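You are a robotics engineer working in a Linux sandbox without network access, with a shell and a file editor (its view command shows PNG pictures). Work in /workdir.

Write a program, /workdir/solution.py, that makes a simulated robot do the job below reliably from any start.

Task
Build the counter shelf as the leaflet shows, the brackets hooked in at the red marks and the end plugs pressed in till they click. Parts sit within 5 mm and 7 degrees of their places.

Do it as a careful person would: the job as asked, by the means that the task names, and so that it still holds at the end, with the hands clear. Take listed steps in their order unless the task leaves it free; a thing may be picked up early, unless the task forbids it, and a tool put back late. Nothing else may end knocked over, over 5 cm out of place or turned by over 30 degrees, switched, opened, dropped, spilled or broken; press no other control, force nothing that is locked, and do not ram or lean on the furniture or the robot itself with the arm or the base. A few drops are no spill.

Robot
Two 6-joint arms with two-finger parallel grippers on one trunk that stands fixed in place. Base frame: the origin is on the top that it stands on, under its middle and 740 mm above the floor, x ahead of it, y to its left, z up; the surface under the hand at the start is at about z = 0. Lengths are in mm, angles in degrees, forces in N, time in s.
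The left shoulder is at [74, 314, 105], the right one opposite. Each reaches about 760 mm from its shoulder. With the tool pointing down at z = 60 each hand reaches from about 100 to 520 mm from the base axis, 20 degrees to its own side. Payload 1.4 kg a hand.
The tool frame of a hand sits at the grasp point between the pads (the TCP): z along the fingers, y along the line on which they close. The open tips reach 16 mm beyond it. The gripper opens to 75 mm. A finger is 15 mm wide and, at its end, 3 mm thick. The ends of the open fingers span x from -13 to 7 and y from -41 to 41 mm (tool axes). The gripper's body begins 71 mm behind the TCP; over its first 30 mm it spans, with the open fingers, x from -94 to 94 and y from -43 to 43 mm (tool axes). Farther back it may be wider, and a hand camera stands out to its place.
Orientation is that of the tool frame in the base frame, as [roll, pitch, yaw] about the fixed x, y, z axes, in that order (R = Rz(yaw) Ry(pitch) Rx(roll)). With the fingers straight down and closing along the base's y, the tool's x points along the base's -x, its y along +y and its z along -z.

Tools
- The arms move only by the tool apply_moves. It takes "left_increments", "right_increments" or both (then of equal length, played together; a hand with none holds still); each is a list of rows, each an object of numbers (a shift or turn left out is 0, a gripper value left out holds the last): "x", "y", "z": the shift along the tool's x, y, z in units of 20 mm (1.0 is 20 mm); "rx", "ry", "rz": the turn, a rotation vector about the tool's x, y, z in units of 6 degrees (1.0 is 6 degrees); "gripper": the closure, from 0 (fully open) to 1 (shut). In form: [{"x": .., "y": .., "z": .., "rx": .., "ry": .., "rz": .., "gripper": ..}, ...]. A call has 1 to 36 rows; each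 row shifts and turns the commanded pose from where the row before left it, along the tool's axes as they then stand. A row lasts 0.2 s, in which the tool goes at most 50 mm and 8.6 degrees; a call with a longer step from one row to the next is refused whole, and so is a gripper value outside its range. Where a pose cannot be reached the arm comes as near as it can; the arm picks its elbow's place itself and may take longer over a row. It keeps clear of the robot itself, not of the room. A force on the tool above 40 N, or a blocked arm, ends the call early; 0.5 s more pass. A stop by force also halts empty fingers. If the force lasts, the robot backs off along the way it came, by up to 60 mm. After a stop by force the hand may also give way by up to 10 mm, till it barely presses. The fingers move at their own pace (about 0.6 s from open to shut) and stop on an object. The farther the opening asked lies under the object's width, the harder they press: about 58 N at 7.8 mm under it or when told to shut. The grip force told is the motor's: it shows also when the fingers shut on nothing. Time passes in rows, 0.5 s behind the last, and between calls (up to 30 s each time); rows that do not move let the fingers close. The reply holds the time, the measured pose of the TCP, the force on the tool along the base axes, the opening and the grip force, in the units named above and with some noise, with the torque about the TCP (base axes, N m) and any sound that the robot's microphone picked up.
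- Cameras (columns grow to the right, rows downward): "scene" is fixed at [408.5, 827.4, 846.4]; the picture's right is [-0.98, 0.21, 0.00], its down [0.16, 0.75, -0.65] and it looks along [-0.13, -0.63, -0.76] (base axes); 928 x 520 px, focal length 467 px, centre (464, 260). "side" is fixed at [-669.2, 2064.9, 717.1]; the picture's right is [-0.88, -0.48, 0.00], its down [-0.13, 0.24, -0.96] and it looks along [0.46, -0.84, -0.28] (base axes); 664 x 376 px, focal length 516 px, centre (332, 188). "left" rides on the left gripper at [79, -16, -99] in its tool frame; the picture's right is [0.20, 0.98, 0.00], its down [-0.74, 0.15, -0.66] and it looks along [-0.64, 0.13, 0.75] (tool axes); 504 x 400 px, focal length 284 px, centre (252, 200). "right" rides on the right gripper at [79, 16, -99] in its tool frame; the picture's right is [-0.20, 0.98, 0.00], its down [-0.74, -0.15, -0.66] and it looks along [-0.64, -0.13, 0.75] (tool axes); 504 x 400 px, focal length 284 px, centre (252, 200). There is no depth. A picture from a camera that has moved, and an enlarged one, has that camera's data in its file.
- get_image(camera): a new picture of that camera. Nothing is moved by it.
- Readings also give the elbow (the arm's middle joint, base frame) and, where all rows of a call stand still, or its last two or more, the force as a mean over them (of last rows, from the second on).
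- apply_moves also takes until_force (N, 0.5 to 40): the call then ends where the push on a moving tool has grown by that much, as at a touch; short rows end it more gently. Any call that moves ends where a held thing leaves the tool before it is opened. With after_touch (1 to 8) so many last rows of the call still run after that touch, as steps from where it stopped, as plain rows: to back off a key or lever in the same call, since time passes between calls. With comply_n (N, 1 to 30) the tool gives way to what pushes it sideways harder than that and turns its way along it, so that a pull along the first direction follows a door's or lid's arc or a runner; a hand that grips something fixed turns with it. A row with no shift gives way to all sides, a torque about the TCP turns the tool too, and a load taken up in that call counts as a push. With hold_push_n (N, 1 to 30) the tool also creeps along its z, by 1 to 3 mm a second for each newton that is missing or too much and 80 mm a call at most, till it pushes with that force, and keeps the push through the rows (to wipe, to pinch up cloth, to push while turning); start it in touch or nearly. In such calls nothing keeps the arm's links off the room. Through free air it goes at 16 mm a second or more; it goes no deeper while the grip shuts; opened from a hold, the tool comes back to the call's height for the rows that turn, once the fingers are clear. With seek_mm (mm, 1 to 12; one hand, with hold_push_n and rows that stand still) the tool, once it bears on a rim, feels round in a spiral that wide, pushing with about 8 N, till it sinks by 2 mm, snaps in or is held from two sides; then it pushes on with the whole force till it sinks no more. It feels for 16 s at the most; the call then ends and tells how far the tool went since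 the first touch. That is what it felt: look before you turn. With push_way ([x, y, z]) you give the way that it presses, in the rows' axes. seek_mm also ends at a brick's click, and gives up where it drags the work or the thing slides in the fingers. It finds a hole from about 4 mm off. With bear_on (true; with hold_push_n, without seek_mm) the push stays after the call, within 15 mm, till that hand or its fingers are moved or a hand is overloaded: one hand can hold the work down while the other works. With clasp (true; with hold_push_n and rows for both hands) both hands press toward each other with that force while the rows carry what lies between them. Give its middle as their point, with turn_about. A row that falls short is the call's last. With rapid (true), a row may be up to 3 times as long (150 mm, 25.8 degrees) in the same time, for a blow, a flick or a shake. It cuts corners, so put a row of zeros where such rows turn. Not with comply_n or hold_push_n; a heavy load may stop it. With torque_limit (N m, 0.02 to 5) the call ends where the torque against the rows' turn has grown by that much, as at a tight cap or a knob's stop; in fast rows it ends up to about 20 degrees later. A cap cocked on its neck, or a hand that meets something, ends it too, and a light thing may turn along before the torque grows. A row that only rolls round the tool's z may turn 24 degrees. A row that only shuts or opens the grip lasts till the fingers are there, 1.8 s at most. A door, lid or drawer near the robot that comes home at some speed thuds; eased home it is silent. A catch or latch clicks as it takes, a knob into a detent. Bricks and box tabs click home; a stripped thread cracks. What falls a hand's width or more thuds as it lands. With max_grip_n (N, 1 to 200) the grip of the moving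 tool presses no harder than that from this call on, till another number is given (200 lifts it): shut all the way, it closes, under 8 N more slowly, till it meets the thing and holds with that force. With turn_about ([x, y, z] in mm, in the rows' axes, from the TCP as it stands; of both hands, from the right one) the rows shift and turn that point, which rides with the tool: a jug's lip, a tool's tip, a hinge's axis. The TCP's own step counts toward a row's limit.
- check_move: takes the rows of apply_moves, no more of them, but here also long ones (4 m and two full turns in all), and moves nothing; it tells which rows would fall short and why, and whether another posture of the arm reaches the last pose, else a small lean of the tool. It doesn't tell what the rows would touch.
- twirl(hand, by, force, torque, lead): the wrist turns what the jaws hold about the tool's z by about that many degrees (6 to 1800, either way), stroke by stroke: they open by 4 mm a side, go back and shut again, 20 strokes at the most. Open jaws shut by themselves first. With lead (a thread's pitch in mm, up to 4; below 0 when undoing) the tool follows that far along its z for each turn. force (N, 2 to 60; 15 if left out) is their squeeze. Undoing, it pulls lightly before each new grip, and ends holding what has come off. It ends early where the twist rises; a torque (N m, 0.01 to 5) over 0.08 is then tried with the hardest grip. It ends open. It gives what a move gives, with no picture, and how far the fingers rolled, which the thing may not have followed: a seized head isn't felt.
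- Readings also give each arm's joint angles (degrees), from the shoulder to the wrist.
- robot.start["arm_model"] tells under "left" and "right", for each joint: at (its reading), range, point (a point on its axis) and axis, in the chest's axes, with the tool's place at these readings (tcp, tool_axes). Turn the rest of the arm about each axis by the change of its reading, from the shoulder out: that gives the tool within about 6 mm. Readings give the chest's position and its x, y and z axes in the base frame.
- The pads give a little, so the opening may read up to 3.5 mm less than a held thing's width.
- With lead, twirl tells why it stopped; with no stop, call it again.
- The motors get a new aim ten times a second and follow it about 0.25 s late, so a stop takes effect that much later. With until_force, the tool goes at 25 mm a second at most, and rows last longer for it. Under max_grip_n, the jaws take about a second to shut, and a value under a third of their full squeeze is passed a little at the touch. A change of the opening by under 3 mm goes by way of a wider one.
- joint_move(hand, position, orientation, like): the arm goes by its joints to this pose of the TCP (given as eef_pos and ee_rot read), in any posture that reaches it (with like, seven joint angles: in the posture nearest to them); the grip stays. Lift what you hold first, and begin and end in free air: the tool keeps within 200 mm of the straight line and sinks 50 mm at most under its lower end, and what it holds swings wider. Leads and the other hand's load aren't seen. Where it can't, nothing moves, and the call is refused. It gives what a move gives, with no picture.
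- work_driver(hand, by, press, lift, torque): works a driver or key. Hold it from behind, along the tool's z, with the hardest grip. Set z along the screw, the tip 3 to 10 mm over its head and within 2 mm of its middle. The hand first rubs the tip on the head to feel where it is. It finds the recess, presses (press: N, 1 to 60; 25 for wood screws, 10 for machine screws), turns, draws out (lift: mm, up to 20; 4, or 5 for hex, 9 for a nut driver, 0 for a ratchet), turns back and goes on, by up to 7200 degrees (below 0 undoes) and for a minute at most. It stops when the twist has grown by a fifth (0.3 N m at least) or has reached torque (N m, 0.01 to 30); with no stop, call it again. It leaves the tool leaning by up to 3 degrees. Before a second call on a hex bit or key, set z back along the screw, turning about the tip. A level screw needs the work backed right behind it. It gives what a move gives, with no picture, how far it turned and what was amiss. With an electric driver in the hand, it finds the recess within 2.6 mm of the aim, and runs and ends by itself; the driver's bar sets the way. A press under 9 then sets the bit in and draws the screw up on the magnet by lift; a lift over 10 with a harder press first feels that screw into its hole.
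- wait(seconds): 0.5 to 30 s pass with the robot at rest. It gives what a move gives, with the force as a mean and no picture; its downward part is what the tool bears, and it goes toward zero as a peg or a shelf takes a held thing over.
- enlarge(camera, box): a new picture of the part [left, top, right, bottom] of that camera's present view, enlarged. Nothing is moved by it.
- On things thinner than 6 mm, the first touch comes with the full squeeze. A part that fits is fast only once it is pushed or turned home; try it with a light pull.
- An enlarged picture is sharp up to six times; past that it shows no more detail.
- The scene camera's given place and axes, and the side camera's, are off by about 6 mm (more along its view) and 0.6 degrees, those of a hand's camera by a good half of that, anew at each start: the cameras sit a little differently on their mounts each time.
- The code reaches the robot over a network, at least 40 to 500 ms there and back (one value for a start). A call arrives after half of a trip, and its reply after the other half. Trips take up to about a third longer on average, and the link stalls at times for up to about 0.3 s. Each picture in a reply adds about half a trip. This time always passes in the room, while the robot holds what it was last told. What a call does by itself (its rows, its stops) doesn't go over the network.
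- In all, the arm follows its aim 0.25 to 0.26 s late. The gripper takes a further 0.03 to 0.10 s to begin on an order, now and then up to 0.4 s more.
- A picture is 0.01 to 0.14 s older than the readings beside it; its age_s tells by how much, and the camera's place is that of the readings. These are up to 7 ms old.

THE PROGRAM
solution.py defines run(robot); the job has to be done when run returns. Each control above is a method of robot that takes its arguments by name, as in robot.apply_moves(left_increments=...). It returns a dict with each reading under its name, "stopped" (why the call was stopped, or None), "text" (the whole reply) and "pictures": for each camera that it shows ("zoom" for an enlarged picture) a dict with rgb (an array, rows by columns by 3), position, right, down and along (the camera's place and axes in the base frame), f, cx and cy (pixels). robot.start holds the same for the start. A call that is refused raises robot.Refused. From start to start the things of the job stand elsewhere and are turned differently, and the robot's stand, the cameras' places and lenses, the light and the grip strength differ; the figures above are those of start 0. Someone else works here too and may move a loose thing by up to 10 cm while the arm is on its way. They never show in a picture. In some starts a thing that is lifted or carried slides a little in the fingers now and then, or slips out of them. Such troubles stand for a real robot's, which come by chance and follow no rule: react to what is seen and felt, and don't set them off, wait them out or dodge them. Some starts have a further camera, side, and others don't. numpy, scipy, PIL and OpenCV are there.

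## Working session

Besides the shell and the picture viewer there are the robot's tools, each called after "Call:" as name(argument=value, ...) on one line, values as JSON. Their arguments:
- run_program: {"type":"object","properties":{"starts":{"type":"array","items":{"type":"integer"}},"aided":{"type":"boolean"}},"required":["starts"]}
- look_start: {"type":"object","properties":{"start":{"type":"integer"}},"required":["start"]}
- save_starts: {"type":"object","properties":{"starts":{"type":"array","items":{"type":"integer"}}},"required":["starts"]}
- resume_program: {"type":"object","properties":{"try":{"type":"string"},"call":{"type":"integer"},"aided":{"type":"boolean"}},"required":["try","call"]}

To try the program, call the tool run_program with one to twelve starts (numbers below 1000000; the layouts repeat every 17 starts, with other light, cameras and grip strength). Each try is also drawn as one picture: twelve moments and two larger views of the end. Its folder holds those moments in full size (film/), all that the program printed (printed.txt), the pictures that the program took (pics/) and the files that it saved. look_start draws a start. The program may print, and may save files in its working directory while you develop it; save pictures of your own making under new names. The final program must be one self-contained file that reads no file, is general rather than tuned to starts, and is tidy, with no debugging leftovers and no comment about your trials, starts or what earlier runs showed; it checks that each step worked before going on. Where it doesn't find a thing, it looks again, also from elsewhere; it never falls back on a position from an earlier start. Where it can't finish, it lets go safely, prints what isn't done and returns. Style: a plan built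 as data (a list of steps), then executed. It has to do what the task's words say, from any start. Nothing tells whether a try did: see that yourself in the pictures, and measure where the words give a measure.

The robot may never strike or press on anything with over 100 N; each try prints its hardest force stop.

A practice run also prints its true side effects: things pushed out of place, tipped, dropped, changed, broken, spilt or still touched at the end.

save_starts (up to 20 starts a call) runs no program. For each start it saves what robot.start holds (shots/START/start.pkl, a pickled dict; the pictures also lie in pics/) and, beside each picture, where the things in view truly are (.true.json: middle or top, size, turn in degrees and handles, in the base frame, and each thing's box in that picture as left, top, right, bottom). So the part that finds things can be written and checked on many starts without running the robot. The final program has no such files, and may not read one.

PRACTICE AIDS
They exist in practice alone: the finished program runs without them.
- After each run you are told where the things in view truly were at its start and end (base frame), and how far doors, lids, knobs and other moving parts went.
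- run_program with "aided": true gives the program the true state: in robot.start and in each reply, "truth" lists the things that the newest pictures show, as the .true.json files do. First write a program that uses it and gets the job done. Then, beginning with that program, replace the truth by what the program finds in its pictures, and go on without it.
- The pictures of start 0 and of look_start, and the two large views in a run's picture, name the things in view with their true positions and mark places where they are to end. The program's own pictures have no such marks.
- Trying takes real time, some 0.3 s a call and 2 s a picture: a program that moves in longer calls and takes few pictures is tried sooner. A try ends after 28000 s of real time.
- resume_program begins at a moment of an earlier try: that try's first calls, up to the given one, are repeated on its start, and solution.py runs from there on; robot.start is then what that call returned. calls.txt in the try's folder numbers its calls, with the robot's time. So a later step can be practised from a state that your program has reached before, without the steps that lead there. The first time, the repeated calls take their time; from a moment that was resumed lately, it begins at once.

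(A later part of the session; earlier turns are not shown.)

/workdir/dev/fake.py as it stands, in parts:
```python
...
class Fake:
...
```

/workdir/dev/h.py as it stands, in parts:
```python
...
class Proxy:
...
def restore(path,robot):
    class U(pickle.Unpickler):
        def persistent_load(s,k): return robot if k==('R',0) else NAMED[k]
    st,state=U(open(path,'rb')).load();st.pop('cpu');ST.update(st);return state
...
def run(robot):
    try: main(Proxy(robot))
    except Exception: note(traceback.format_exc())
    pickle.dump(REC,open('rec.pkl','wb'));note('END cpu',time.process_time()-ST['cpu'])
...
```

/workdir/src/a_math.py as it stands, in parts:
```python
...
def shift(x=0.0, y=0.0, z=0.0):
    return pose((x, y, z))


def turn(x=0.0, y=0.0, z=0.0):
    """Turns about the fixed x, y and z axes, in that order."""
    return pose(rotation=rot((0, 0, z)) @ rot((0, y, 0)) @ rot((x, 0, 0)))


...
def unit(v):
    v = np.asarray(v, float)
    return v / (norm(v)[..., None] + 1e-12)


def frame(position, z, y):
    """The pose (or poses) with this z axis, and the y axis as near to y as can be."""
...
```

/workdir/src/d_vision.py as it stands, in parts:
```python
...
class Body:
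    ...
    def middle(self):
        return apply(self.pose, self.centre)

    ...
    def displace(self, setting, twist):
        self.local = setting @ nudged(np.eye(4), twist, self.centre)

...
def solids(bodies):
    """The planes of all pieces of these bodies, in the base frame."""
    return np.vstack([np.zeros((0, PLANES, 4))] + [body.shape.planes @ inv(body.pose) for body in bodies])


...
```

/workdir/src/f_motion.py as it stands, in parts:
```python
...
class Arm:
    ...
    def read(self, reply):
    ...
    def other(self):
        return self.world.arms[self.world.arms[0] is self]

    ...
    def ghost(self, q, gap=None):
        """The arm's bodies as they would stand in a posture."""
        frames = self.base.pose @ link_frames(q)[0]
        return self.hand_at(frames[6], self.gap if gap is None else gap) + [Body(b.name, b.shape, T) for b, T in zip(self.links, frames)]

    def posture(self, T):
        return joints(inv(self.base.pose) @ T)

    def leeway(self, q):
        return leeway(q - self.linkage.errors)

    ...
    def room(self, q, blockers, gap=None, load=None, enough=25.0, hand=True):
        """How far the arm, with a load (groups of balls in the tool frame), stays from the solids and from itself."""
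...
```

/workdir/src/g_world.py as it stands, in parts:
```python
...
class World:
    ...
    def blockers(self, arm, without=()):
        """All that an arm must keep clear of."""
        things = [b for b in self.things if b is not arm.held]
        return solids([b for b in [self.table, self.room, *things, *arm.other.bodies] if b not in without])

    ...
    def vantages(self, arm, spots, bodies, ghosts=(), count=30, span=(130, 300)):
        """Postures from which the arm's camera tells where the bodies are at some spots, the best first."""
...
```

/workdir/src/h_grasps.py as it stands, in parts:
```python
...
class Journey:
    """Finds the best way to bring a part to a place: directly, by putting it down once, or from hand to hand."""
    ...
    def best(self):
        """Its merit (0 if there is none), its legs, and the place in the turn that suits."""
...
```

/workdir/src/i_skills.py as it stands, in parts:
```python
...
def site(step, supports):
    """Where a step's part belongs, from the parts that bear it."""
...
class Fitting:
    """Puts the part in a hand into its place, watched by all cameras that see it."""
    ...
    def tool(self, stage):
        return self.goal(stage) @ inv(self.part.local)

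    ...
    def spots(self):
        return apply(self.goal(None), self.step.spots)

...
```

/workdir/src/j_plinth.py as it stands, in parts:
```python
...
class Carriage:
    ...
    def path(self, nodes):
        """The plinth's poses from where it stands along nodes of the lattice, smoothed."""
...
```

Call:
run_program(starts=[19,20,21,7,29,30,31,33,18,26], aided=true)

```text
start 19: the program ran to its end; ended at 1987 s after 1285 calls; force stops 0; side effects: cs board is still touched; picture: runs/024_start19/film.png
truly, at the start (base frame, mm): shelf plinth middle [241.0, 71.0, 35.0], turned -70.0 degrees; slotted upright middle [381.0, 330.0, 28.0], turned -90.0 degrees; hook bracket middle [313.0, 383.0, 35.0], turned -90.0 degrees; hook bracket middle [468.0, 383.0, 35.0], turned -90.0 degrees; shelf board middle [381.0, 490.0, 56.0], turned -180.0 degrees; front rail middle [401.0, 433.0, 24.0], turned 0.0 degrees; slotted upright middle [381.0, -190.0, 28.0], turned -90.0 degrees; hook bracket middle [303.0, -238.0, 33.0], turned 74.0 degrees; hook bracket middle [484.0, -243.0, 21.0], turned 90.0 degrees; shelf board middle [381.0, -350.0, 56.0], turned 0.0 degrees; front rail middle [401.0, -293.0, 24.0], turned 0.0 degrees; end plug middle [297.0, 581.0, 12.0], turned 74.0 degrees; end plug middle [104.0, -189.0, 12.0], turned -43.0 degrees; shelf parts tray middle [381.0, -268.0, 21.0], turned -90.0 degrees; shelf parts tray middle [381.0, 408.0, 21.0], turned -90.0 degrees; counter shelf leaflet middle [511.0, 70.0, 133.0], turned -90.0 degrees
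truly, at the end (base frame, mm): shelf plinth middle [334.0, 30.0, 46.0], turned -92.0 degrees; slotted upright middle [406.0, -93.0, 159.0], turned -92.0 degrees; hook bracket middle [346.0, 151.0, 111.0], turned -92.0 degrees; hook bracket middle [337.0, -89.0, 111.0], turned -92.0 degrees; shelf board middle [371.0, 35.0, 265.0], turned -92.0 degrees; front rail middle [401.0, 433.0, 24.0], turned 0.0 degrees; slotted upright middle [415.0, 149.0, 159.0], turned -92.0 degrees; hook bracket middle [360.0, -91.0, 237.0], turned -92.0 degrees; hook bracket middle [370.0, 152.0, 237.0], turned -92.0 degrees; shelf board middle [343.0, 29.0, 133.0], turned -92.0 degrees; front rail middle [308.0, 30.0, 153.0], turned 88.0 degrees; end plug middle [297.0, 581.0, 12.0], turned 74.0 degrees; end plug middle [104.0, -189.0, 12.0], turned -43.0 degrees; counter shelf leaflet middle [514.0, 70.0, 133.0], turned -91.0 degrees; shelf parts tray middle [381.0, 408.0, 21.0], turned -90.0 degrees; shelf parts tray middle [381.0, -269.0, 21.0], turned -90.0 degrees

start 20: the program ran to its end; ended at 1777 s after 1352 calls; force stops 0; side effects: cs plug is still touched; picture: runs/024_start20/film.png
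truly, at the start (base frame, mm): shelf plinth middle [303.0, 22.0, 35.0], turned -93.0 degrees; slotted upright middle [381.0, 280.0, 28.0], turned -90.0 degrees; hook bracket middle [313.0, 333.0, 35.0], turned -90.0 degrees; hook bracket middle [468.0, 333.0, 35.0], turned -90.0 degrees; shelf board middle [381.0, 440.0, 56.0], turned -180.0 degrees; front rail middle [401.0, 383.0, 24.0], turned 0.0 degrees; slotted upright middle [386.0, -245.0, 28.0], turned -92.0 degrees; hook bracket middle [316.0, -296.0, 35.0], turned -92.0 degrees; hook bracket middle [449.0, -288.0, 32.0], turned 82.0 degrees; shelf board middle [380.0, -405.0, 56.0], turned -2.0 degrees; front rail middle [354.0, -467.0, 6.0], turned 171.0 degrees; end plug middle [246.0, 387.0, 20.0], turned -90.0 degrees; end plug middle [276.0, -335.0, 20.0], turned -22.0 degrees; shelf parts tray middle [383.0, -323.0, 21.0], turned -92.0 degrees; shelf parts tray middle [381.0, 358.0, 21.0], turned -90.0 degrees; counter shelf leaflet middle [511.0, 20.0, 133.0], turned -90.0 degrees
truly, at the end (base frame, mm): shelf plinth middle [320.0, 4.0, 35.0], turned -90.0 degrees; slotted upright middle [374.0, 124.0, 158.0], turned -90.0 degrees; hook bracket middle [317.0, 124.0, 98.0], turned -90.0 degrees; hook bracket middle [315.0, 124.0, 226.0], turned -90.0 degrees; shelf board middle [312.0, 5.0, 119.0], turned -91.0 degrees; front rail middle [272.0, 5.0, 132.0], turned -91.0 degrees; slotted upright middle [373.0, -116.0, 158.0], turned -90.0 degrees; hook bracket middle [315.0, -116.0, 98.0], turned -90.0 degrees; hook bracket middle [313.0, -116.0, 226.0], turned -90.0 degrees; shelf board middle [312.0, 2.0, 247.0], turned -90.0 degrees; front rail middle [274.0, 3.0, 260.0], turned 90.0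 degrees; end plug middle [246.0, 387.0, 20.0], turned -90.0 degrees; end plug middle [371.0, 124.0, 303.0], turned 89.0 degrees; counter shelf leaflet middle [511.0, 20.0, 133.0], turned -90.0 degrees; shelf parts tray middle [381.0, 358.0, 21.0], turned -90.0 degrees; shelf parts tray middle [383.0, -323.0, 21.0], turned -92.0 degrees

start 21: the program ran to its end; ended at 82 s after 53 calls; force stops 0; side effects: none; picture: runs/024_start21/film.png
truly, at the start (base frame, mm): shelf plinth middle [274.0, 193.0, 35.0], turned -103.0 degrees; slotted upright middle [381.0, 430.0, 28.0], turned -90.0 degrees; hook bracket middle [313.0, 483.0, 35.0], turned -90.0 degrees; hook bracket middle [468.0, 483.0, 35.0], turned -90.0 degrees; shelf board middle [381.0, 590.0, 56.0], turned -180.0 degrees; front rail middle [401.0, 533.0, 24.0], turned 0.0 degrees; slotted upright middle [385.0, -108.0, 28.0], turned -91.0 degrees; hook bracket middle [317.0, -160.0, 35.0], turned -91.0 degrees; hook bracket middle [472.0, -161.0, 35.0], turned -91.0 degrees; shelf board middle [384.0, -267.0, 56.0], turned -1.0 degrees; front rail middle [404.0, -211.0, 24.0], turned -1.0 degrees; end plug middle [286.0, 638.0, 12.0], turned -104.0 degrees; end plug middle [140.0, -259.0, 12.0], turned -69.0 degrees; shelf parts tray middle [385.0, -186.0, 21.0], turned -91.0 degrees; shelf parts tray middle [381.0, 508.0, 21.0], turned -90.0 degrees; teal t-shirt middle [161.0, -569.0, 44.0], its own corners (two of the hem, then the upper outer ends) [[173.0, -638.0, 1.0], [169.0, -428.0, 9.0], [222.0, -515.0, 1.0], [212.0, -554.0, 1.0]], the middle of its top edge [234.0, -499.0, 1.0], 14% lying open
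truly, at the end (base frame, mm): shelf plinth middle [274.0, 193.0, 35.0], turned -103.0 degrees; slotted upright middle [381.0, 430.0, 28.0], turned -90.0 degrees; hook bracket middle [313.0, 483.0, 35.0], turned -90.0 degrees; hook bracket middle [468.0, 483.0, 35.0], turned -90.0 degrees; shelf board middle [381.0, 590.0, 56.0], turned -180.0 degrees; front rail middle [401.0, 533.0, 24.0], turned 0.0 degrees; slotted upright middle [385.0, -108.0, 28.0], turned -91.0 degrees; hook bracket middle [317.0, -160.0, 35.0], turned -91.0 degrees; hook bracket middle [472.0, -161.0, 35.0], turned -91.0 degrees; shelf board middle [384.0, -267.0, 56.0], turned -1.0 degrees; front rail middle [404.0, -211.0, 24.0], turned -1.0 degrees; end plug middle [286.0, 638.0, 12.0], turned -104.0 degrees; end plug middle [140.0, -259.0, 12.0], turned -69.0 degrees; teal t-shirt middle [161.0, -569.0, 44.0], its own corners (two of the hem, then the upper outer ends) [[173.0, -638.0, 1.0], [169.0, -428.0, 9.0], [222.0, -515.0, 1.0], [212.0, -554.0, 1.0]], the middle of its top edge [234.0, -499.0, 1.0], 14% lying open; shelf parts tray middle [385.0, -186.0, 21.0], turned -91.0 degrees; shelf parts tray middle [381.0, 508.0, 21.0], turned -90.0 degrees

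start 7: the program ran to its end; ended at 478 s after 302 calls; force stops 0; side effects: cs post is still touched; picture: runs/024_start7/film.png
truly, at the start (base frame, mm): shelf plinth middle [296.0, 70.0, 35.0], turned -90.0 degrees; slotted upright middle [381.0, 330.0, 28.0], turned -90.0 degrees; hook bracket middle [313.0, 383.0, 35.0], turned -90.0 degrees; hook bracket middle [468.0, 383.0, 35.0], turned -90.0 degrees; shelf board middle [381.0, 490.0, 56.0], turned -180.0 degrees; front rail middle [401.0, 433.0, 24.0], turned 0.0 degrees; slotted upright middle [379.0, -201.0, 28.0], turned -90.0 degrees; hook bracket middle [353.0, -127.0, 7.0], turned -30.0 degrees; hook bracket middle [466.0, -254.0, 35.0], turned -90.0 degrees; shelf board middle [379.0, -361.0, 56.0], turned 0.0 degrees; front rail middle [399.0, -304.0, 24.0], turned 0.0 degrees; end plug middle [147.0, 396.0, 12.0], turned 160.0 degrees; end plug middle [244.0, -308.0, 20.0], turned -90.0 degrees; shelf parts tray middle [379.0, -279.0, 21.0], turned -90.0 degrees; shelf parts tray middle [381.0, 408.0, 21.0], turned -90.0 degrees; counter shelf leaflet middle [512.0, 70.0, 133.0], turned -90.0 degrees
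truly, at the end (base frame, mm): shelf plinth middle [296.0, 70.0, 35.0], turned -90.0 degrees; slotted upright middle [381.0, 330.0, 28.0], turned -90.0 degrees; hook bracket middle [313.0, 383.0, 35.0], turned -90.0 degrees; hook bracket middle [468.0, 383.0, 35.0], turned -90.0 degrees; shelf board middle [381.0, 490.0, 56.0], turned -180.0 degrees; front rail middle [401.0, 433.0, 24.0], turned 0.0 degrees; slotted upright middle [355.0, 188.0, 229.0], turned -91.0 degrees; hook bracket middle [353.0, -127.0, 7.0], turned -30.0 degrees; hook bracket middle [466.0, -254.0, 35.0], turned -90.0 degrees; shelf board middle [379.0, -361.0, 56.0], turned 0.0 degrees; front rail middle [399.0, -304.0, 24.0], turned 0.0 degrees; end plug middle [147.0, 396.0, 12.0], turned 160.0 degrees; end plug middle [244.0, -308.0, 20.0], turned -90.0 degrees; counter shelf leaflet middle [512.0, 70.0, 133.0], turned -90.0 degrees; shelf parts tray middle [381.0, 408.0, 21.0], turned -90.0 degrees

start 29: the program ran to its end; ended at 74 s after 50 calls; force stops 0; side effects: none; picture: runs/024_start29/film.png
truly, at the start (base frame, mm): shelf plinth middle [276.0, 101.0, 35.0], turned -92.0 degrees; slotted upright middle [391.0, 385.0, 28.0], turned -89.0 degrees; hook bracket middle [333.0, 331.0, 13.0], turned -94.0 degrees; hook bracket middle [477.0, 440.0, 35.0], turned -89.0 degrees; shelf board middle [388.0, 545.0, 56.0], turned -179.0 degrees; front rail middle [409.0, 489.0, 24.0], turned 1.0 degrees; slotted upright middle [381.0, -140.0, 28.0], turned -90.0 degrees; hook bracket middle [313.0, -193.0, 35.0], turned -90.0 degrees; hook bracket middle [468.0, -193.0, 35.0], turned -90.0 degrees; shelf board middle [381.0, -300.0, 56.0], turned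 0.0 degrees; front rail middle [401.0, -243.0, 24.0], turned 0.0 degrees; end plug middle [249.0, 469.0, 20.0], turned -178.0 degrees; end plug middle [122.0, -237.0, 12.0], turned -5.0 degrees; shelf parts tray middle [381.0, -218.0, 21.0], turned -90.0 degrees; shelf parts tray middle [389.0, 463.0, 21.0], turned -89.0 degrees; teal t-shirt middle [161.0, -619.0, 44.0], its own corners (two of the hem, then the upper outer ends) [[173.0, -688.0, 1.0], [169.0, -478.0, 9.0], [222.0, -565.0, 1.0], [212.0, -604.0, 1.0]], the middle of its top edge [234.0, -549.0, 1.0], 14% lying open
truly, at the end (base frame, mm): shelf plinth middle [276.0, 101.0, 35.0], turned -92.0 degrees; slotted upright middle [391.0, 385.0, 28.0], turned -89.0 degrees; hook bracket middle [333.0, 331.0, 13.0], turned -94.0 degrees; hook bracket middle [477.0, 440.0, 35.0], turned -89.0 degrees; shelf board middle [388.0, 545.0, 56.0], turned -179.0 degrees; front rail middle [409.0, 489.0, 24.0], turned 1.0 degrees; slotted upright middle [381.0, -140.0, 28.0], turned -90.0 degrees; hook bracket middle [313.0, -193.0, 35.0], turned -90.0 degrees; hook bracket middle [468.0, -193.0, 35.0], turned -90.0 degrees; shelf board middle [381.0, -300.0, 56.0], turned 0.0 degrees; front rail middle [401.0, -243.0, 24.0], turned 0.0 degrees; end plug middle [249.0, 469.0, 20.0], turned -178.0 degrees; end plug middle [122.0, -237.0, 12.0], turned -5.0 degrees; teal t-shirt middle [161.0, -619.0, 44.0], its own corners (two of the hem, then the upper outer ends) [[173.0, -688.0, 1.0], [169.0, -478.0, 9.0], [222.0, -565.0, 1.0], [212.0, -604.0, 1.0]], the middle of its top edge [234.0, -549.0, 1.0], 14% lying open; shelf parts tray middle [389.0, 463.0, 21.0], turned -89.0 degrees; shelf parts tray middle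 [381.0, -218.0, 21.0], turned -90.0 degrees

start 30: the program ran to its end; ended at 1118 s after 681 calls; force stops 0; side effects: cs bracket is still touched; picture: runs/024_start30/film.png
truly, at the start (base frame, mm): shelf plinth middle [232.0, -39.0, 35.0], turned 112.0 degrees; slotted upright middle [387.0, 232.0, 28.0], turned -89.0 degrees; hook bracket middle [318.0, 283.0, 35.0], turned -89.0 degrees; hook bracket middle [473.0, 287.0, 35.0], turned -89.0 degrees; shelf board middle [383.0, 391.0, 56.0], turned -179.0 degrees; front rail middle [405.0, 335.0, 24.0], turned 1.0 degrees; slotted upright middle [381.0, -290.0, 28.0], turned -90.0 degrees; hook bracket middle [313.0, -343.0, 35.0], turned -90.0 degrees; hook bracket middle [468.0, -343.0, 35.0], turned -90.0 degrees; shelf board middle [381.0, -450.0, 56.0], turned 0.0 degrees; front rail middle [229.0, -377.0, 23.0], turned -177.0 degrees; end plug middle [144.0, 246.0, 12.0], turned -40.0 degrees; end plug middle [204.0, -517.0, 12.0], turned -24.0 degrees; shelf parts tray middle [385.0, 310.0, 21.0], turned -89.0 degrees; shelf parts tray middle [381.0, -368.0, 21.0], turned -90.0 degrees; counter shelf leaflet middle [511.0, -30.0, 133.0], turned -90.0 degrees
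truly, at the end (base frame, mm): shelf plinth middle [173.0, 95.0, 35.0], turned 165.0 degrees; slotted upright middle [274.0, 11.0, 158.0], turned 165.0 degrees; hook bracket middle [289.0, 67.0, 98.0], turned 165.0 degrees; shelf board middle [174.0, 101.0, 120.0], turned 165.0 degrees; front rail middle [184.0, 138.0, 132.0], turned -15.0 degrees; slotted upright middle [43.0, 75.0, 158.0], turned 165.0 degrees; hook bracket middle [313.0, -344.0, 35.0], turned -90.0 degrees; hook bracket middle [146.0, -13.0, 430.0], turned 106.0 degrees; shelf board middle [381.0, -450.0, 56.0], turned 0.0 degrees; front rail middle [229.0, -377.0, 23.0], turned -177.0 degrees; end plug middle [204.0, -517.0, 12.0], turned -24.0 degrees

start 31: the program ran to its end; ended at 2354 s after 1810 calls; force stops 0; side effects: cs plug is still touched; picture: runs/024_start31/film.png
truly, at the start (base frame, mm): shelf plinth middle [220.0, 30.0, 35.0], turned -74.0 degrees; slotted upright middle [383.0, 293.0, 28.0], turned -90.0 degrees; hook bracket middle [315.0, 346.0, 35.0], turned -90.0 degrees; hook bracket middle [470.0, 346.0, 35.0], turned -90.0 degrees; shelf board middle [382.0, 453.0, 56.0], turned -180.0 degrees; front rail middle [403.0, 396.0, 24.0], turned 0.0 degrees; slotted upright middle [381.0, -240.0, 28.0], turned -90.0 degrees; hook bracket middle [313.0, -293.0, 35.0], turned -90.0 degrees; hook bracket middle [468.0, -279.0, 36.0], turned 84.0 degrees; shelf board middle [381.0, -400.0, 56.0], turned 0.0 degrees; front rail middle [401.0, -343.0, 24.0], turned 0.0 degrees; end plug middle [170.0, 444.0, 12.0], turned -86.0 degrees; end plug middle [289.0, -448.0, 12.0], turned 20.0 degrees; shelf parts tray middle [381.0, -318.0,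 21.0], turned -90.0 degrees; shelf parts tray middle [383.0, 371.0, 21.0], turned -90.0 degrees; counter shelf leaflet middle [511.0, 20.0, 133.0], turned -90.0 degrees
truly, at the end (base frame, mm): shelf plinth middle [325.0, 4.0, 35.0], turned -90.0 degrees; slotted upright middle [380.0, 125.0, 158.0], turned -90.0 degrees; hook bracket middle [321.0, 126.0, 98.0], turned -90.0 degrees; hook bracket middle [320.0, 126.0, 226.0], turned -90.0 degrees; shelf board middle [317.0, 7.0, 120.0], turned -90.0 degrees; front rail middle [279.0, 8.0, 132.0], turned -90.0 degrees; slotted upright middle [379.0, -116.0, 158.0], turned -90.0 degrees; hook bracket middle [321.0, -116.0, 98.0], turned -90.0 degrees; hook bracket middle [319.0, -115.0, 226.0], turned -90.0 degrees; shelf board middle [316.0, 4.0, 248.0], turned -90.0 degrees; front rail middle [277.0, 4.0, 260.0], turned 89.0 degrees; end plug middle [379.0, 127.0, 301.0], turned -90.0 degrees; end plug middle [289.0, -448.0, 12.0], turned 20.0 degrees; counter shelf leaflet middle [511.0, 20.0, 133.0], turned -90.0 degrees; shelf parts tray middle [383.0, 372.0, 21.0], turned -90.0 degrees; shelf parts tray middle [381.0, -318.0, 21.0], turned -90.0 degrees

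start 33: the program ran to its end; ended at 62 s after 45 calls; force stops 0; side effects: none; picture: runs/024_start33/film.png
truly, at the start (base frame, mm): shelf plinth middle [225.0, -22.0, 35.0], turned -74.0 degrees; slotted upright middle [381.0, 230.0, 28.0], turned -90.0 degrees; hook bracket middle [313.0, 283.0, 35.0], turned -90.0 degrees; hook bracket middle [468.0, 283.0, 35.0], turned -90.0 degrees; shelf board middle [381.0, 389.0, 56.0], turned -180.0 degrees; front rail middle [358.0, 333.0, 24.0], turned 8.0 degrees; slotted upright middle [381.0, -290.0, 28.0], turned -90.0 degrees; hook bracket middle [313.0, -343.0, 35.0], turned -90.0 degrees; hook bracket middle [468.0, -343.0, 35.0], turned -90.0 degrees; shelf board middle [381.0, -450.0, 56.0], turned 0.0 degrees; front rail middle [401.0, -393.0, 24.0], turned 0.0 degrees; end plug middle [174.0, 346.0, 12.0], turned 166.0 degrees; end plug middle [172.0, -402.0, 12.0], turned -169.0 degrees; shelf parts tray middle [381.0, 308.0, 21.0], turned -90.0 degrees; shelf parts tray middle [381.0, -368.0, 21.0], turned -90.0 degrees; counter shelf leaflet middle [511.0, -30.0, 133.0], turned -90.0 degrees
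truly, at the end (base frame, mm): shelf plinth middle [225.0, -22.0, 35.0], turned -74.0 degrees; slotted upright middle [381.0, 230.0, 28.0], turned -90.0 degrees; hook bracket middle [313.0, 283.0, 35.0], turned -90.0 degrees; hook bracket middle [468.0, 283.0, 35.0], turned -90.0 degrees; shelf board middle [381.0, 389.0, 56.0], turned -180.0 degrees; front rail middle [358.0, 333.0, 24.0], turned 8.0 degrees; slotted upright middle [381.0, -290.0, 28.0], turned -90.0 degrees; hook bracket middle [313.0, -343.0, 35.0], turned -90.0 degrees; hook bracket middle [468.0, -343.0, 35.0], turned -90.0 degrees; shelf board middle [381.0, -450.0, 56.0], turned 0.0 degrees; front rail middle [401.0, -393.0, 24.0], turned 0.0 degrees; end plug middle [174.0, 346.0, 12.0], turned 166.0 degrees; end plug middle [172.0, -402.0, 12.0], turned -169.0 degrees; shelf parts tray middle [381.0, 308.0, 21.0], turned -90.0 degrees; shelf parts tray middle [381.0, -368.0, 21.0], turned -90.0 degrees

start 18: the program ran to its end; ended at 805 s after 546 calls; force stops 0; side effects: cs bracket is still touched; picture: runs/024_start18/film.png
truly, at the start (base frame, mm): shelf plinth middle [221.0, 68.0, 35.0], turned 95.0 degrees; slotted upright middle [381.0, 330.0, 28.0], turned -90.0 degrees; hook bracket middle [313.0, 383.0, 35.0], turned -90.0 degrees; hook bracket middle [576.0, 446.0, 7.0], turned -23.0 degrees; shelf board middle [381.0, 490.0, 56.0], turned 180.0 degrees; front rail middle [401.0, 433.0, 24.0], turned 0.0 degrees; slotted upright middle [381.0, -190.0, 28.0], turned -90.0 degrees; hook bracket middle [313.0, -243.0, 35.0], turned -90.0 degrees; hook bracket middle [468.0, -243.0, 35.0], turned -90.0 degrees; shelf board middle [381.0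, -350.0, 56.0], turned 0.0 degrees; front rail middle [401.0, -293.0, 24.0], turned 0.0 degrees; end plug middle [384.0, 586.0, 12.0], turned -165.0 degrees; end plug middle [376.0, -422.0, 12.0], turned 41.0 degrees; shelf parts tray middle [381.0, -268.0, 21.0], turned -90.0 degrees; shelf parts tray middle [381.0, 408.0, 21.0], turned -90.0 degrees; counter shelf leaflet middle [510.0, 72.0, 133.0], turned -90.0 degrees
truly, at the end (base frame, mm): shelf plinth middle [315.0, 28.0, 35.0], turned -89.0 degrees; slotted upright middle [371.0, -91.0, 158.0], turned -89.0 degrees; hook bracket middle [307.0, 148.0, 98.0], turned -89.0 degrees; hook bracket middle [576.0, 446.0, 7.0], turned -23.0 degrees; shelf board middle [381.0, 490.0, 56.0], turned 180.0 degrees; front rail middle [401.0, 433.0, 24.0], turned 0.0 degrees; slotted upright middle [365.0, 149.0, 158.0], turned -89.0 degrees; hook bracket middle [313.0, -93.0, 98.0], turned -89.0 degrees; hook bracket middle [172.0, -5.0, 429.0], turned -17.0 degrees; shelf board middle [308.0, 24.0, 120.0], turned -89.0 degrees; front rail middle [269.0, 24.0, 132.0], turned 91.0 degrees; end plug middle [384.0, 586.0, 12.0], turned -165.0 degrees; end plug middle [376.0, -422.0, 12.0], turned 41.0 degrees

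start 26: the program ran to its end; ended at 822 s after 572 calls; force stops 0; side effects: cs board is still touched; picture: runs/024_start26/film.png
truly, at the start (base frame, mm): shelf plinth middle [294.0, 151.0, 35.0], turned -91.0 degrees; slotted upright middle [381.0, 380.0, 28.0], turned -90.0 degrees; hook bracket middle [313.0, 433.0, 35.0], turned -90.0 degrees; hook bracket middle [468.0, 433.0, 35.0], turned -90.0 degrees; shelf board middle [381.0, 540.0, 56.0], turned -180.0 degrees; front rail middle [401.0, 483.0, 24.0], turned 0.0 degrees; slotted upright middle [381.0, -140.0, 28.0], turned -90.0 degrees; hook bracket middle [313.0, -193.0, 35.0], turned -90.0 degrees; hook bracket middle [468.0, -193.0, 35.0], turned -90.0 degrees; shelf board middle [381.0, -300.0, 56.0], turned 0.0 degrees; front rail middle [378.0, -384.0, 6.0], turned -161.0 degrees; end plug middle [238.0, 584.0, 12.0], turned -25.0 degrees; end plug middle [148.0, -229.0, 12.0], turned -107.0 degrees; shelf parts tray middle [381.0, -218.0, 21.0], turned -90.0 degrees; shelf parts tray middle [381.0, 458.0, 21.0], turned -90.0 degrees; teal t-shirt middle [161.0, -619.0, 44.0], its own corners (two of the hem, then the upper outer ends) [[173.0, -688.0, 1.0], [169.0, -478.0, 9.0], [222.0, -565.0, 1.0], [212.0, -604.0, 1.0]], the middle of its top edge [234.0, -549.0, 1.0], 14% lying open
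truly, at the end (base frame, mm): shelf plinth middle [318.0, 84.0, 35.0], turned -90.0 degrees; slotted upright middle [371.0, -36.0, 158.0], turned -90.0 degrees; hook bracket middle [314.0, 205.0, 98.0], turned -91.0 degrees; hook bracket middle [468.0, 433.0, 35.0], turned -90.0 degrees; shelf board middle [308.0, 102.0, 136.0], turned -92.0 degrees; front rail middle [401.0, 483.0, 24.0], turned 0.0 degrees; slotted upright middle [373.0, 204.0, 158.0], turned -91.0 degrees; hook bracket middle [313.0, -35.0, 98.0], turned -90.0 degrees; hook bracket middle [468.0, -193.0, 35.0], turned -90.0 degrees; shelf board middle [381.0, -300.0, 56.0], turned 0.0 degrees; front rail middle [378.0, -384.0, 6.0], turned -161.0 degrees; end plug middle [238.0, 584.0, 12.0], turned -25.0 degrees; end plug middle [148.0, -229.0, 12.0], turned -107.0 degrees; counter shelf leaflet middle [511.0, 120.0, 133.0], turned -90.0 degrees; shelf parts tray middle [381.0, 458.0, 21.0], turned -90.0 degrees; shelf parts tray middle [381.0, -218.0, 21.0], turned -90.0 degrees
```

```bash
cd /workdir
for s in 21 29 33 7 18; do echo "#### $s"; grep "FAILED\|STOPPED\|REACH\|LOST\|SOUND\|Error\|Failed\|=====\|END" runs/024_start$s/log.txt | cut -c1-190 | grep -v "===== .* 0$"; done
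```

```text
#### 21
    raise Failed(f"the {arm.name} arm can't look there")
prog.Failed: the right arm can't look there
   82 c53 END cpu 6.38
#### 29
    raise Failed(f"the {arm.name} arm can't look there")
prog.Failed: the right arm can't look there
   73 c50 END cpu 6.08
#### 33
    raise Failed(f"the {arm.name} arm can't look there")
prog.Failed: the left arm can't look there
   62 c45 END cpu 4.58
#### 7
  214 c130 FAILED Failed("the left upright doesn't go in") ['do_step', 'run']
  214 c130 ===== left upright 1
  310 c193 FAILED Failed("the left upright doesn't go in") ['do_step', 'run']
  310 c193 ===== left upright 2
  399 c250 FAILED Failed("the left upright doesn't go in") ['do_step', 'run']
  399 c250 ===== left upright 3
  478 c302 FAILED Failed("the left upright doesn't go in") ['do_step', 'run']
  478 c302 END cpu 23.02
#### 18
  771 c524 FAILED Failed('no free way for the left arm') ['do_step', '<genexpr>', 'take', 'hand_over', 'reach_for', 'approach', 'go', 'route']
  771 c524 ===== upper left bracket 1
  806 c546 FAILED Failed('no free way for the right arm') ['do_step', '<genexpr>', 'take', 'hand_over', 'park', 'go', 'route']
  806 c546 ===== upper left bracket 2
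  806 c546 FAILED Failed('no free way for the right arm') ['do_step', '<genexpr>', 'take', 'hand_over', 'approach', 'park', 'go', 'route']
  806 c546 ===== upper left bracket 3
  806 c546 FAILED Failed('no free way for the right arm') ['do_step', '<genexpr>', 'take', 'hand_over', 'approach', 'park', 'go', 'route']
  806 c546 END cpu 84.13
```

```bash
cd /workdir; for s in 19 20 30 31 26; do echo "#### $s"; grep "FAILED\|STOPPED\|REACH\|LOST\|SOUND\|Error\|Failed\|END" runs/024_start$s/log.txt | cut -c1-170 ; done
```

```text
#### 19
  727 c429 FAILED Failed('no free way for the left arm') ['do_step', '<genexpr>', 'take', 'hand_over', 'reach_for', 'approach', 'go', 'route']
 1276 c791 FAILED Failed("the upper board doesn't go in") ['do_step', 'run']
 1669 c1106 FAILED Failed("the upper board doesn't go in") ['do_step', 'run']
 1978 c1283 FAILED Failed("out of the right arm's reach") ['do_step', 'run', 'push_in', 'glide', 'line']
 1987 c1285 FAILED Failed('no free way for the right arm') ['do_step', '<genexpr>', 'take', 'hand_over', 'approach', 'go', 'route']
 1987 c1285 END cpu 191.08
#### 20
 1307 c931 FAILED Failed("out of the left arm's reach") ['do_step', 'run', 'line_up', 'hover', 'glide', 'line']
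 1443 c1051 FAILED Failed("out of the left arm's reach") ['do_step', 'run', 'push_in', 'glide', 'line']
 1624 c1210 FAILED Failed("the left plug doesn't go in") ['do_step', 'run']
 1771 c1350 STOPPED apply_moves stopped in row 4 (left hand): the arm was blocked; the commanded pose is now the measured one
 1771 c1350 FAILED Failed('stopped in row 4 (left hand): the arm was blocked; the commanded pose is now the measured one') ['do_step', 'run', 'press', 'play', 'play']
 1777 c1352 END cpu 127.07
#### 30
  219 c115 REACH check_move ["left hand would fall short: row 7, 8, 9, 10, 12, 14, 16, 18, 20 (row 7: the arm would meet the robot's body; short by 17.0 mm and 5.0 degree
    raise Failed(self.text)
prog.Failed: left hand would fall short: row 7, 8, 9, 10, 12, 14, 16, 18, 20 (row 7: the arm would meet the robot's body; short by 17.0 mm and 5.0 degrees; no clear postu
  664 c393 REACH apply_moves ["left hand out of reach, approached as far as the arm can: row 10 (row 10: the arm would meet the robot's body; short by 3.0 mm and 1.0 degr
  733 c437 FAILED Failed('no free way for the right arm') ['do_step', '<genexpr>', 'take', 'hand_over', 'reach_for', 'approach', 'go', 'route']
  996 c614 FAILED Failed('no free way for the left arm') ['do_step', '<genexpr>', 'take', 'hand_over', 'reach_for', 'approach', 'go', 'route']
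 1006 c619 FAILED Failed('no free way for the left arm') ['do_step', '<genexpr>', 'take', 'hand_over', 'reach_for', 'approach', 'go', 'route']
 1015 c624 FAILED Failed('no free way for the left arm') ['do_step', '<genexpr>', 'take', 'hand_over', 'reach_for', 'approach', 'go', 'route']
 1111 c679 FAILED Failed('no free way for the left arm') ['do_step', '<genexpr>', 'take', 'hand_over', 'park', 'go', 'route']
 1118 c681 END cpu 101.88
#### 31
  843 c558 FAILED Failed("the lower rail doesn't go in") ['do_step', 'run']
 1678 c1194 FAILED Failed("the left plug doesn't go in") ['do_step', 'run']
 1861 c1360 FAILED Failed("the left plug doesn't go in") ['do_step', 'run']
 2119 c1598 FAILED Failed("the left plug doesn't go in") ['do_step', 'run']
 2346 c1808 FAILED Failed("the left plug doesn't go in") ['do_step', 'run']
 2354 c1810 END cpu 174.58
#### 26
  612 c417 FAILED Failed("the lower board doesn't go in") ['do_step', 'run']
  713 c492 FAILED Failed("the lower board doesn't go in") ['do_step', 'run']
  822 c572 FAILED Failed("the lower board doesn't go in") ['do_step', 'run']
  822 c572 END cpu 75.13
```

```bash
cd /workdir; grep -v "  mv" runs/024_start7/log.txt | sed -n '/===== left upright 0/,/FAILED/p' | cut -c1-150 | head -60
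```

```text
  100 c63 ===== left upright 0
  100 c63 [380.5 331.1 28.0] 12.97 ['left']
  100 c63 [379.2 -201.4 28.1] 13.13 ['right']
  100 c63 leg right [0.0 -5.9 141.0] [0.0 1.0 -0.2] [0.0 -0.2 -1.0] 26.20 0.97
  108 c67   pic13 right 0.5s pli0.6 bra0.7 bra0.8 boa0.8 rai1.0 rig0.7 *upr0.8
  108 c67 pre [-17.6 -19.0 27.8 0.0 -0.3 -0.0]
  114 c70   pic14 right 0.2s pli0.5 *upr0.8 bra0.7 bra1.0 boa0.5 rai0.9 rig0.7
  114 c70 pre [0.9 -2.1 0.8 0.4 -0.2 0.1]
  120 c72 at [0.7 -0.2 -1.2 -0.0 -0.3 -0.0]
  121 c73 gap 25.70 26.20
  126 c75 lift [-0.6 -0.1 0.3 -0.1 0.0 0.0]
  126 c76   pic15 right 0.5s pli0.6 bra0.7 bra0.8 boa0.6 rai0.9 rig0.8 *upr0.9
  126 c76 slid [0.1 1.0 0.7 1.0 -0.2 0.2]
  138 c81   pic16 right 0.1s *upr0.9
  138 c81 slid [-0.2 -1.3 -0.6 -0.9 0.3 -0.2]
  138 c82   pic17 right 0.0s *upr0.9 MISS plinth
  138 c82 first [2.4 2.1 19.9] doubt [1.7 2.0 1.7]
  138 c83   pic18 right 0.0s *upr0.9 MISS plinth
  143 c86   pic19 right 0.0s *upr0.9 MISS plinth
  143 c86 miss [0.6 1.0 3.9] doubt [1.7 2.1 1.7]
  150 c89   pic20 right 0.1s *upr0.9 MISS plinth
  150 c89 stage 1 [0.3 0.9 10.6] [0.6 2.6 2.2]
  154 c92   pic21 right 0.0s *upr0.9 MISS plinth
  158 c95   pic22 right 0.0s *upr0.9 MISS plinth
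  158 c95 miss [0.4 2.3 5.5] doubt [1.7 2.1 1.7]
  162 c98   pic23 right 0.0s *upr0.9 MISS plinth
  162 c98 miss [0.5 0.4 2.5] doubt [1.7 2.1 1.7]
  168 c101   pic24 right 0.1s *upr0.9 MISS plinth
  168 c101 stage 1 [1.5 1.5 10.9] [-0.3 -1.0 0.1]
  172 c104   pic25 right 0.0s *upr0.9 MISS plinth
  176 c107   pic26 right 0.0s *upr0.9 MISS plinth
  176 c107 miss [1.0 0.0 1.1] doubt [1.7 2.1 1.7]
  182 c110   pic27 right 0.1s *upr0.9 MISS plinth
  182 c110 stage 1 [1.6 1.7 10.9] [0.1 -1.0 -1.8]
  186 c113   pic28 right 0.0s *upr0.9 MISS plinth
  190 c116   pic29 right 0.0s *upr0.9 MISS plinth
  190 c116 miss [0.4 0.9 1.8] doubt [1.7 2.1 1.7]
  196 c119   pic30 right 0.1s *upr0.9 MISS plinth
  196 c119 stage 1 [0.7 1.0 10.9] [-0.5 2.9 1.0]
  200 c122   pic31 right 0.0s *upr0.9 MISS plinth
  204 c125   pic32 right 0.0s *upr0.9 MISS plinth
  204 c125 miss [0.6 0.2 1.7] doubt [1.7 2.1 1.7]
  210 c128   pic33 right 0.2s *upr0.9 MISS plinth
  210 c128 stage 1 [1.4 1.9 10.7] [-0.3 -1.1 -2.5]
  214 c130 FAILED Failed("the left upright doesn't go in") ['do_step', 'run']
```

```bash
cd /workdir; grep -v "  mv" runs/024_start26/log.txt | sed -n '/===== lower board 0/,/FAILED/p' | sed 's/^ *[0-9]* //' | cut -c1-130 | head -64
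```

```text
c292 ===== lower board 0
c292 [380.6 -300.2 56.2] 11.13 ['right', 'left']
c292 [380.5 540.1 55.9] 11.51 ['left', 'right']
c292 leg left [149.6 6.1 4.6] [-0.8 0.6 0.0] [0.6 0.8 0.0] 9.20 0.34
c298   pic93 left 0.4s bra0.5 rai0.8 plu0.8 lef0.7 *boa0.9
c298 pre [-28.3 -1.5 4.0 -0.7 0.2 0.2]
c301   pic94 left 0.1s bra0.6 *boa0.9 rai0.8 plu0.8 lef0.7
c301 pre [1.3 -0.3 0.2 0.2 0.0 -0.1]
c303 at [-0.6 2.5 0.9 0.2 -0.1 0.0]
c305 at [-1.9 -1.7 0.1 -0.1 0.2 0.1]
c306 gap 8.60 9.20
c308 lift [-0.2 -1.1 -1.0 -0.3 0.1 0.0]
c309   pic95 left 0.4s bra0.7 rai0.9 plu0.7 lef0.7 *boa0.9
c309 slid [0.8 0.6 0.1 0.0 -0.1 0.8]
c309 leg right [-49.0 -29.9 4.6] [-0.2 1.0 0.0] [1.0 0.2 0.0] 9.20 0.71
c313   pic96 left 0.2s *boa1.0
c313 slid [-0.2 0.0 0.0 -0.1 -0.1 -0.4]
c315 offer [-2.3 -0.8 -0.2 0.1 0.2 -0.1]
c319   pic97 right 0.1s *boa1.0
c319 pre [-26.7 -19.4 -6.8 -0.0 0.1 -2.2]
c322   pic98 right 0.1s *boa0.8
c322 pre [2.2 -2.5 0.7 -0.5 0.2 0.3]
c324 at [1.0 -1.9 0.3 -0.1 0.1 -0.3]
c326 at [0.6 0.1 -0.4 -0.0 0.1 0.0]
c327 gap 8.60 9.20
c332 back [-2.4 -1.2 4.0 -0.7 -0.1 -0.4]
c333   pic99 right 0.1s *boa0.9
c333 slid [-3.7 6.4 -0.4 -0.5 -0.2 -0.5]
c337 ===== lower board 1
c337 [350.9 -66.3 462.2] 13.38 ['right']
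c337 leg right [-52.5 -24.2 4.2] [-0.2 1.0 -0.0] [1.0 0.2 0.0] 9.10 1.00
c340   pic100 right 0.6s pli0.8 bra0.6 rai0.5 upr0.8 lef0.7 *boa0.8
c340 slid [-2.5 0.6 -0.0 0.2 -0.1 -1.1]
c341   pic101 right 0.3s pli0.8 *bra0.6 bra1.0 rai0.6 upr0.8 lef0.7 *boa0.8 MISS bracket
c342   pic102 right 0.2s pli1.0 bra0.8 bra1.0 rai0.6 upr0.9 lef0.7 boa0.8 MISS bracket
c342 first [5.2 13.0 25.6] doubt [2.4 2.3 1.6]
c343   pic103 right 0.3s pli0.8 *bra0.6 bra1.0 rai0.7 upr0.8 lef0.7 *boa0.8 MISS bracket
c344   pic104 right 0.3s pli0.8 bra0.8 bra0.9 boa0.7 rai0.8 upr0.9 lef0.7 MISS bracket
c347   pic105 right 0.4s pli0.8 rai0.9 upr0.8 lef0.7 *boa0.8 MISS bracket MISS bracket
c347 miss [0.3 3.2 3.3] doubt [2.0 2.1 1.6]
c350   pic106 right 0.5s pli0.8 bra0.5 rai0.9 upr0.8 lef0.7 *boa0.8 MISS bracket MISS bracket
c350 miss [1.1 0.5 1.8] doubt [1.9 2.0 1.6]
c353   pic107 right 0.5s pli0.8 bra0.4 rai0.9 upr0.8 lef0.8 *boa0.8 MISS bracket MISS bracket
c353 stage 1 [1.2 2.0 2.2] [-0.9 -0.9 -1.7]
c356   pic108 right 0.3s pli0.8 *bra0.5 bra0.6 rai0.9 upr0.8 lef0.8 *boa0.8 MISS bracket
c356 stage 2 [0.3 1.3 7.0] [-1.4 0.8 2.0]
c361   pic109 right 0.5s pli0.8 bra0.5 rai0.9 upr0.8 lef0.7 *boa0.7 MISS bracket MISS bracket
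c364   pic110 right 0.4s pli0.8 bra0.5 rai0.9 upr0.8 lef0.8 *boa0.8 *bra0.6 MISS bracket
c364 miss [1.4 2.4 1.1] doubt [2.7 5.3 4.8]
c367   pic111 right 0.5s pli0.8 bra0.5 rai0.9 upr0.8 lef0.8 *boa0.8 MISS bracket MISS bracket
c367 stage 1 [0.9 1.5 3.6] [-0.9 -0.2 -1.2]
c370   pic112 right 0.6s pli0.8 bra0.6 rai0.9 upr0.9 lef0.8 *boa0.8 MISS bracket MISS bracket
c370 stage 2 [2.0 2.3 6.9] [-1.3 -0.3 1.2]
c375   pic113 right 0.5s pli0.8 bra0.5 rai0.9 upr0.8 lef0.7 *boa0.8 MISS bracket MISS bracket
c378   pic114 right 0.5s pli0.8 bra0.5 rai0.9 upr0.8 lef0.8 *boa0.7 MISS bracket MISS bracket
c378 miss [1.3 0.8 3.0] doubt [2.5 5.3 4.8]
c381   pic115 right 0.5s pli0.8 bra0.6 rai0.9 upr0.8 lef0.8 *boa0.8 MISS bracket MISS bracket
c381 stage 1 [2.8 3.0 3.6] [-1.2 -0.9 -2.3]
c384   pic116 right 0.4s pli0.8 bra0.6 rai0.9 upr0.8 lef0.8 *boa0.8 *bra0.6 MISS bracket
c384 stage 2 [4.8 2.3 6.8] [-0.6 -0.8 0.1]
c389   pic117 right 0.5s pli0.8 rai0.9 upr0.8 lef0.7 *boa0.8 MISS bracket MISS bracket
c392   pic118 right 0.3s pli0.8 *bra0.4 bra0.5 rai0.8 upr0.8 lef0.7 *boa0.8 MISS bracket
c392 miss [1.4 0.7 2.2] doubt [2.8 5.7 3.3]
c395   pic119 right 0.4s pli0.8 *bra0.6 rai0.9 upr0.8 lef0.7 *boa0.8 MISS bracket
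```

```bash
cd /workdir; export OMP_NUM_THREADS=1; cat > dev/off.py <<'E'
# offline: exec this, then W,built=ck('024_start7',0)
import os;os.makedirs('/tmp/off',exist_ok=True);os.chdir('/tmp/off')
exec(open('/workdir/dev/h.py').read())
sys.path.insert(0,'/workdir/dev');from fake import Fake
def ck(run,k):
    R=Fake(int(run.split('start')[1])%17);W,built=restore(f'/workdir/runs/{run}/ck_{k}.pkl',Proxy(R))
    for a in W.arms: R.T[a.name]=a.shoulder@a.command;R.gap[a.name]=a.gap
    return W,built
def setq(a,q):
    a.linkage.angles=q-a.linkage.errors;a.linkage.displace(a.linkage.errors,0)
def hold(W,a,part,G,gap):
    part.parent=a.hand;part.local=inv(G);a.held=part;a.gap=gap;a.shut=True
    for f,s in zip(a.fingers,(-1,1)): f.local=shift(y=s*gap/2)
E
cat > /tmp/t.py <<'E'
exec(open('/workdir/dev/off.py').read())
W,built=ck('024_start7',0);L,R=W.arms
part=[b for b in W.things if b.name=='upright' and b.middle[1]<0][0];step=PLAN[0]
v,legs,place=Journey(W,part,site(step,[built['plinth']])).best();print(v,legs[0].arm.name)
hold(W,R,part,legs[0].grasp.pose,26);F=Fitting(R,step,[built['plinth']],place);setq(R,R.posture(F.tool(0)))
ghosts = [b for k in range(3) for b in R.ghost(R.posture(F.tool(k)))]
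arm=L;spot=F.spots()[0];way = unit(RANDOM.standard_normal((6000, 3)) + (0, 0, 0.5));eyes = spot + way * RANDOM.uniform(130,300, (6000, 1))
q = arm.posture(frame(eyes, -way, RANDOM.standard_normal((6000, 3))) @ turn(x=-17) @ inv(arm.camera.local))
q = q[(arm.leeway(q) > 3) & (eyes[:, 2] > 60)];print(len(q));q=q[:300]
r=arm.room(q, W.blockers(arm), enough=30);print((r>27).sum(),np.percentile(r,[10,50,90,100]));q=q[r>27]
r=arm.room(q, solids([*arm.other.bodies, *ghosts]), enough=55);print((r>50).sum(),np.sort(r)[-10:])
print(len(W.vantages(L,F.spots(),[part,built['plinth']],ghosts)))
E
python3 /tmp/t.py
```

```text
13.111490103815004 right
806
5 [-54. -20.   7.  30.]
0 [26. 29. 29. 38. 43.]
0
```

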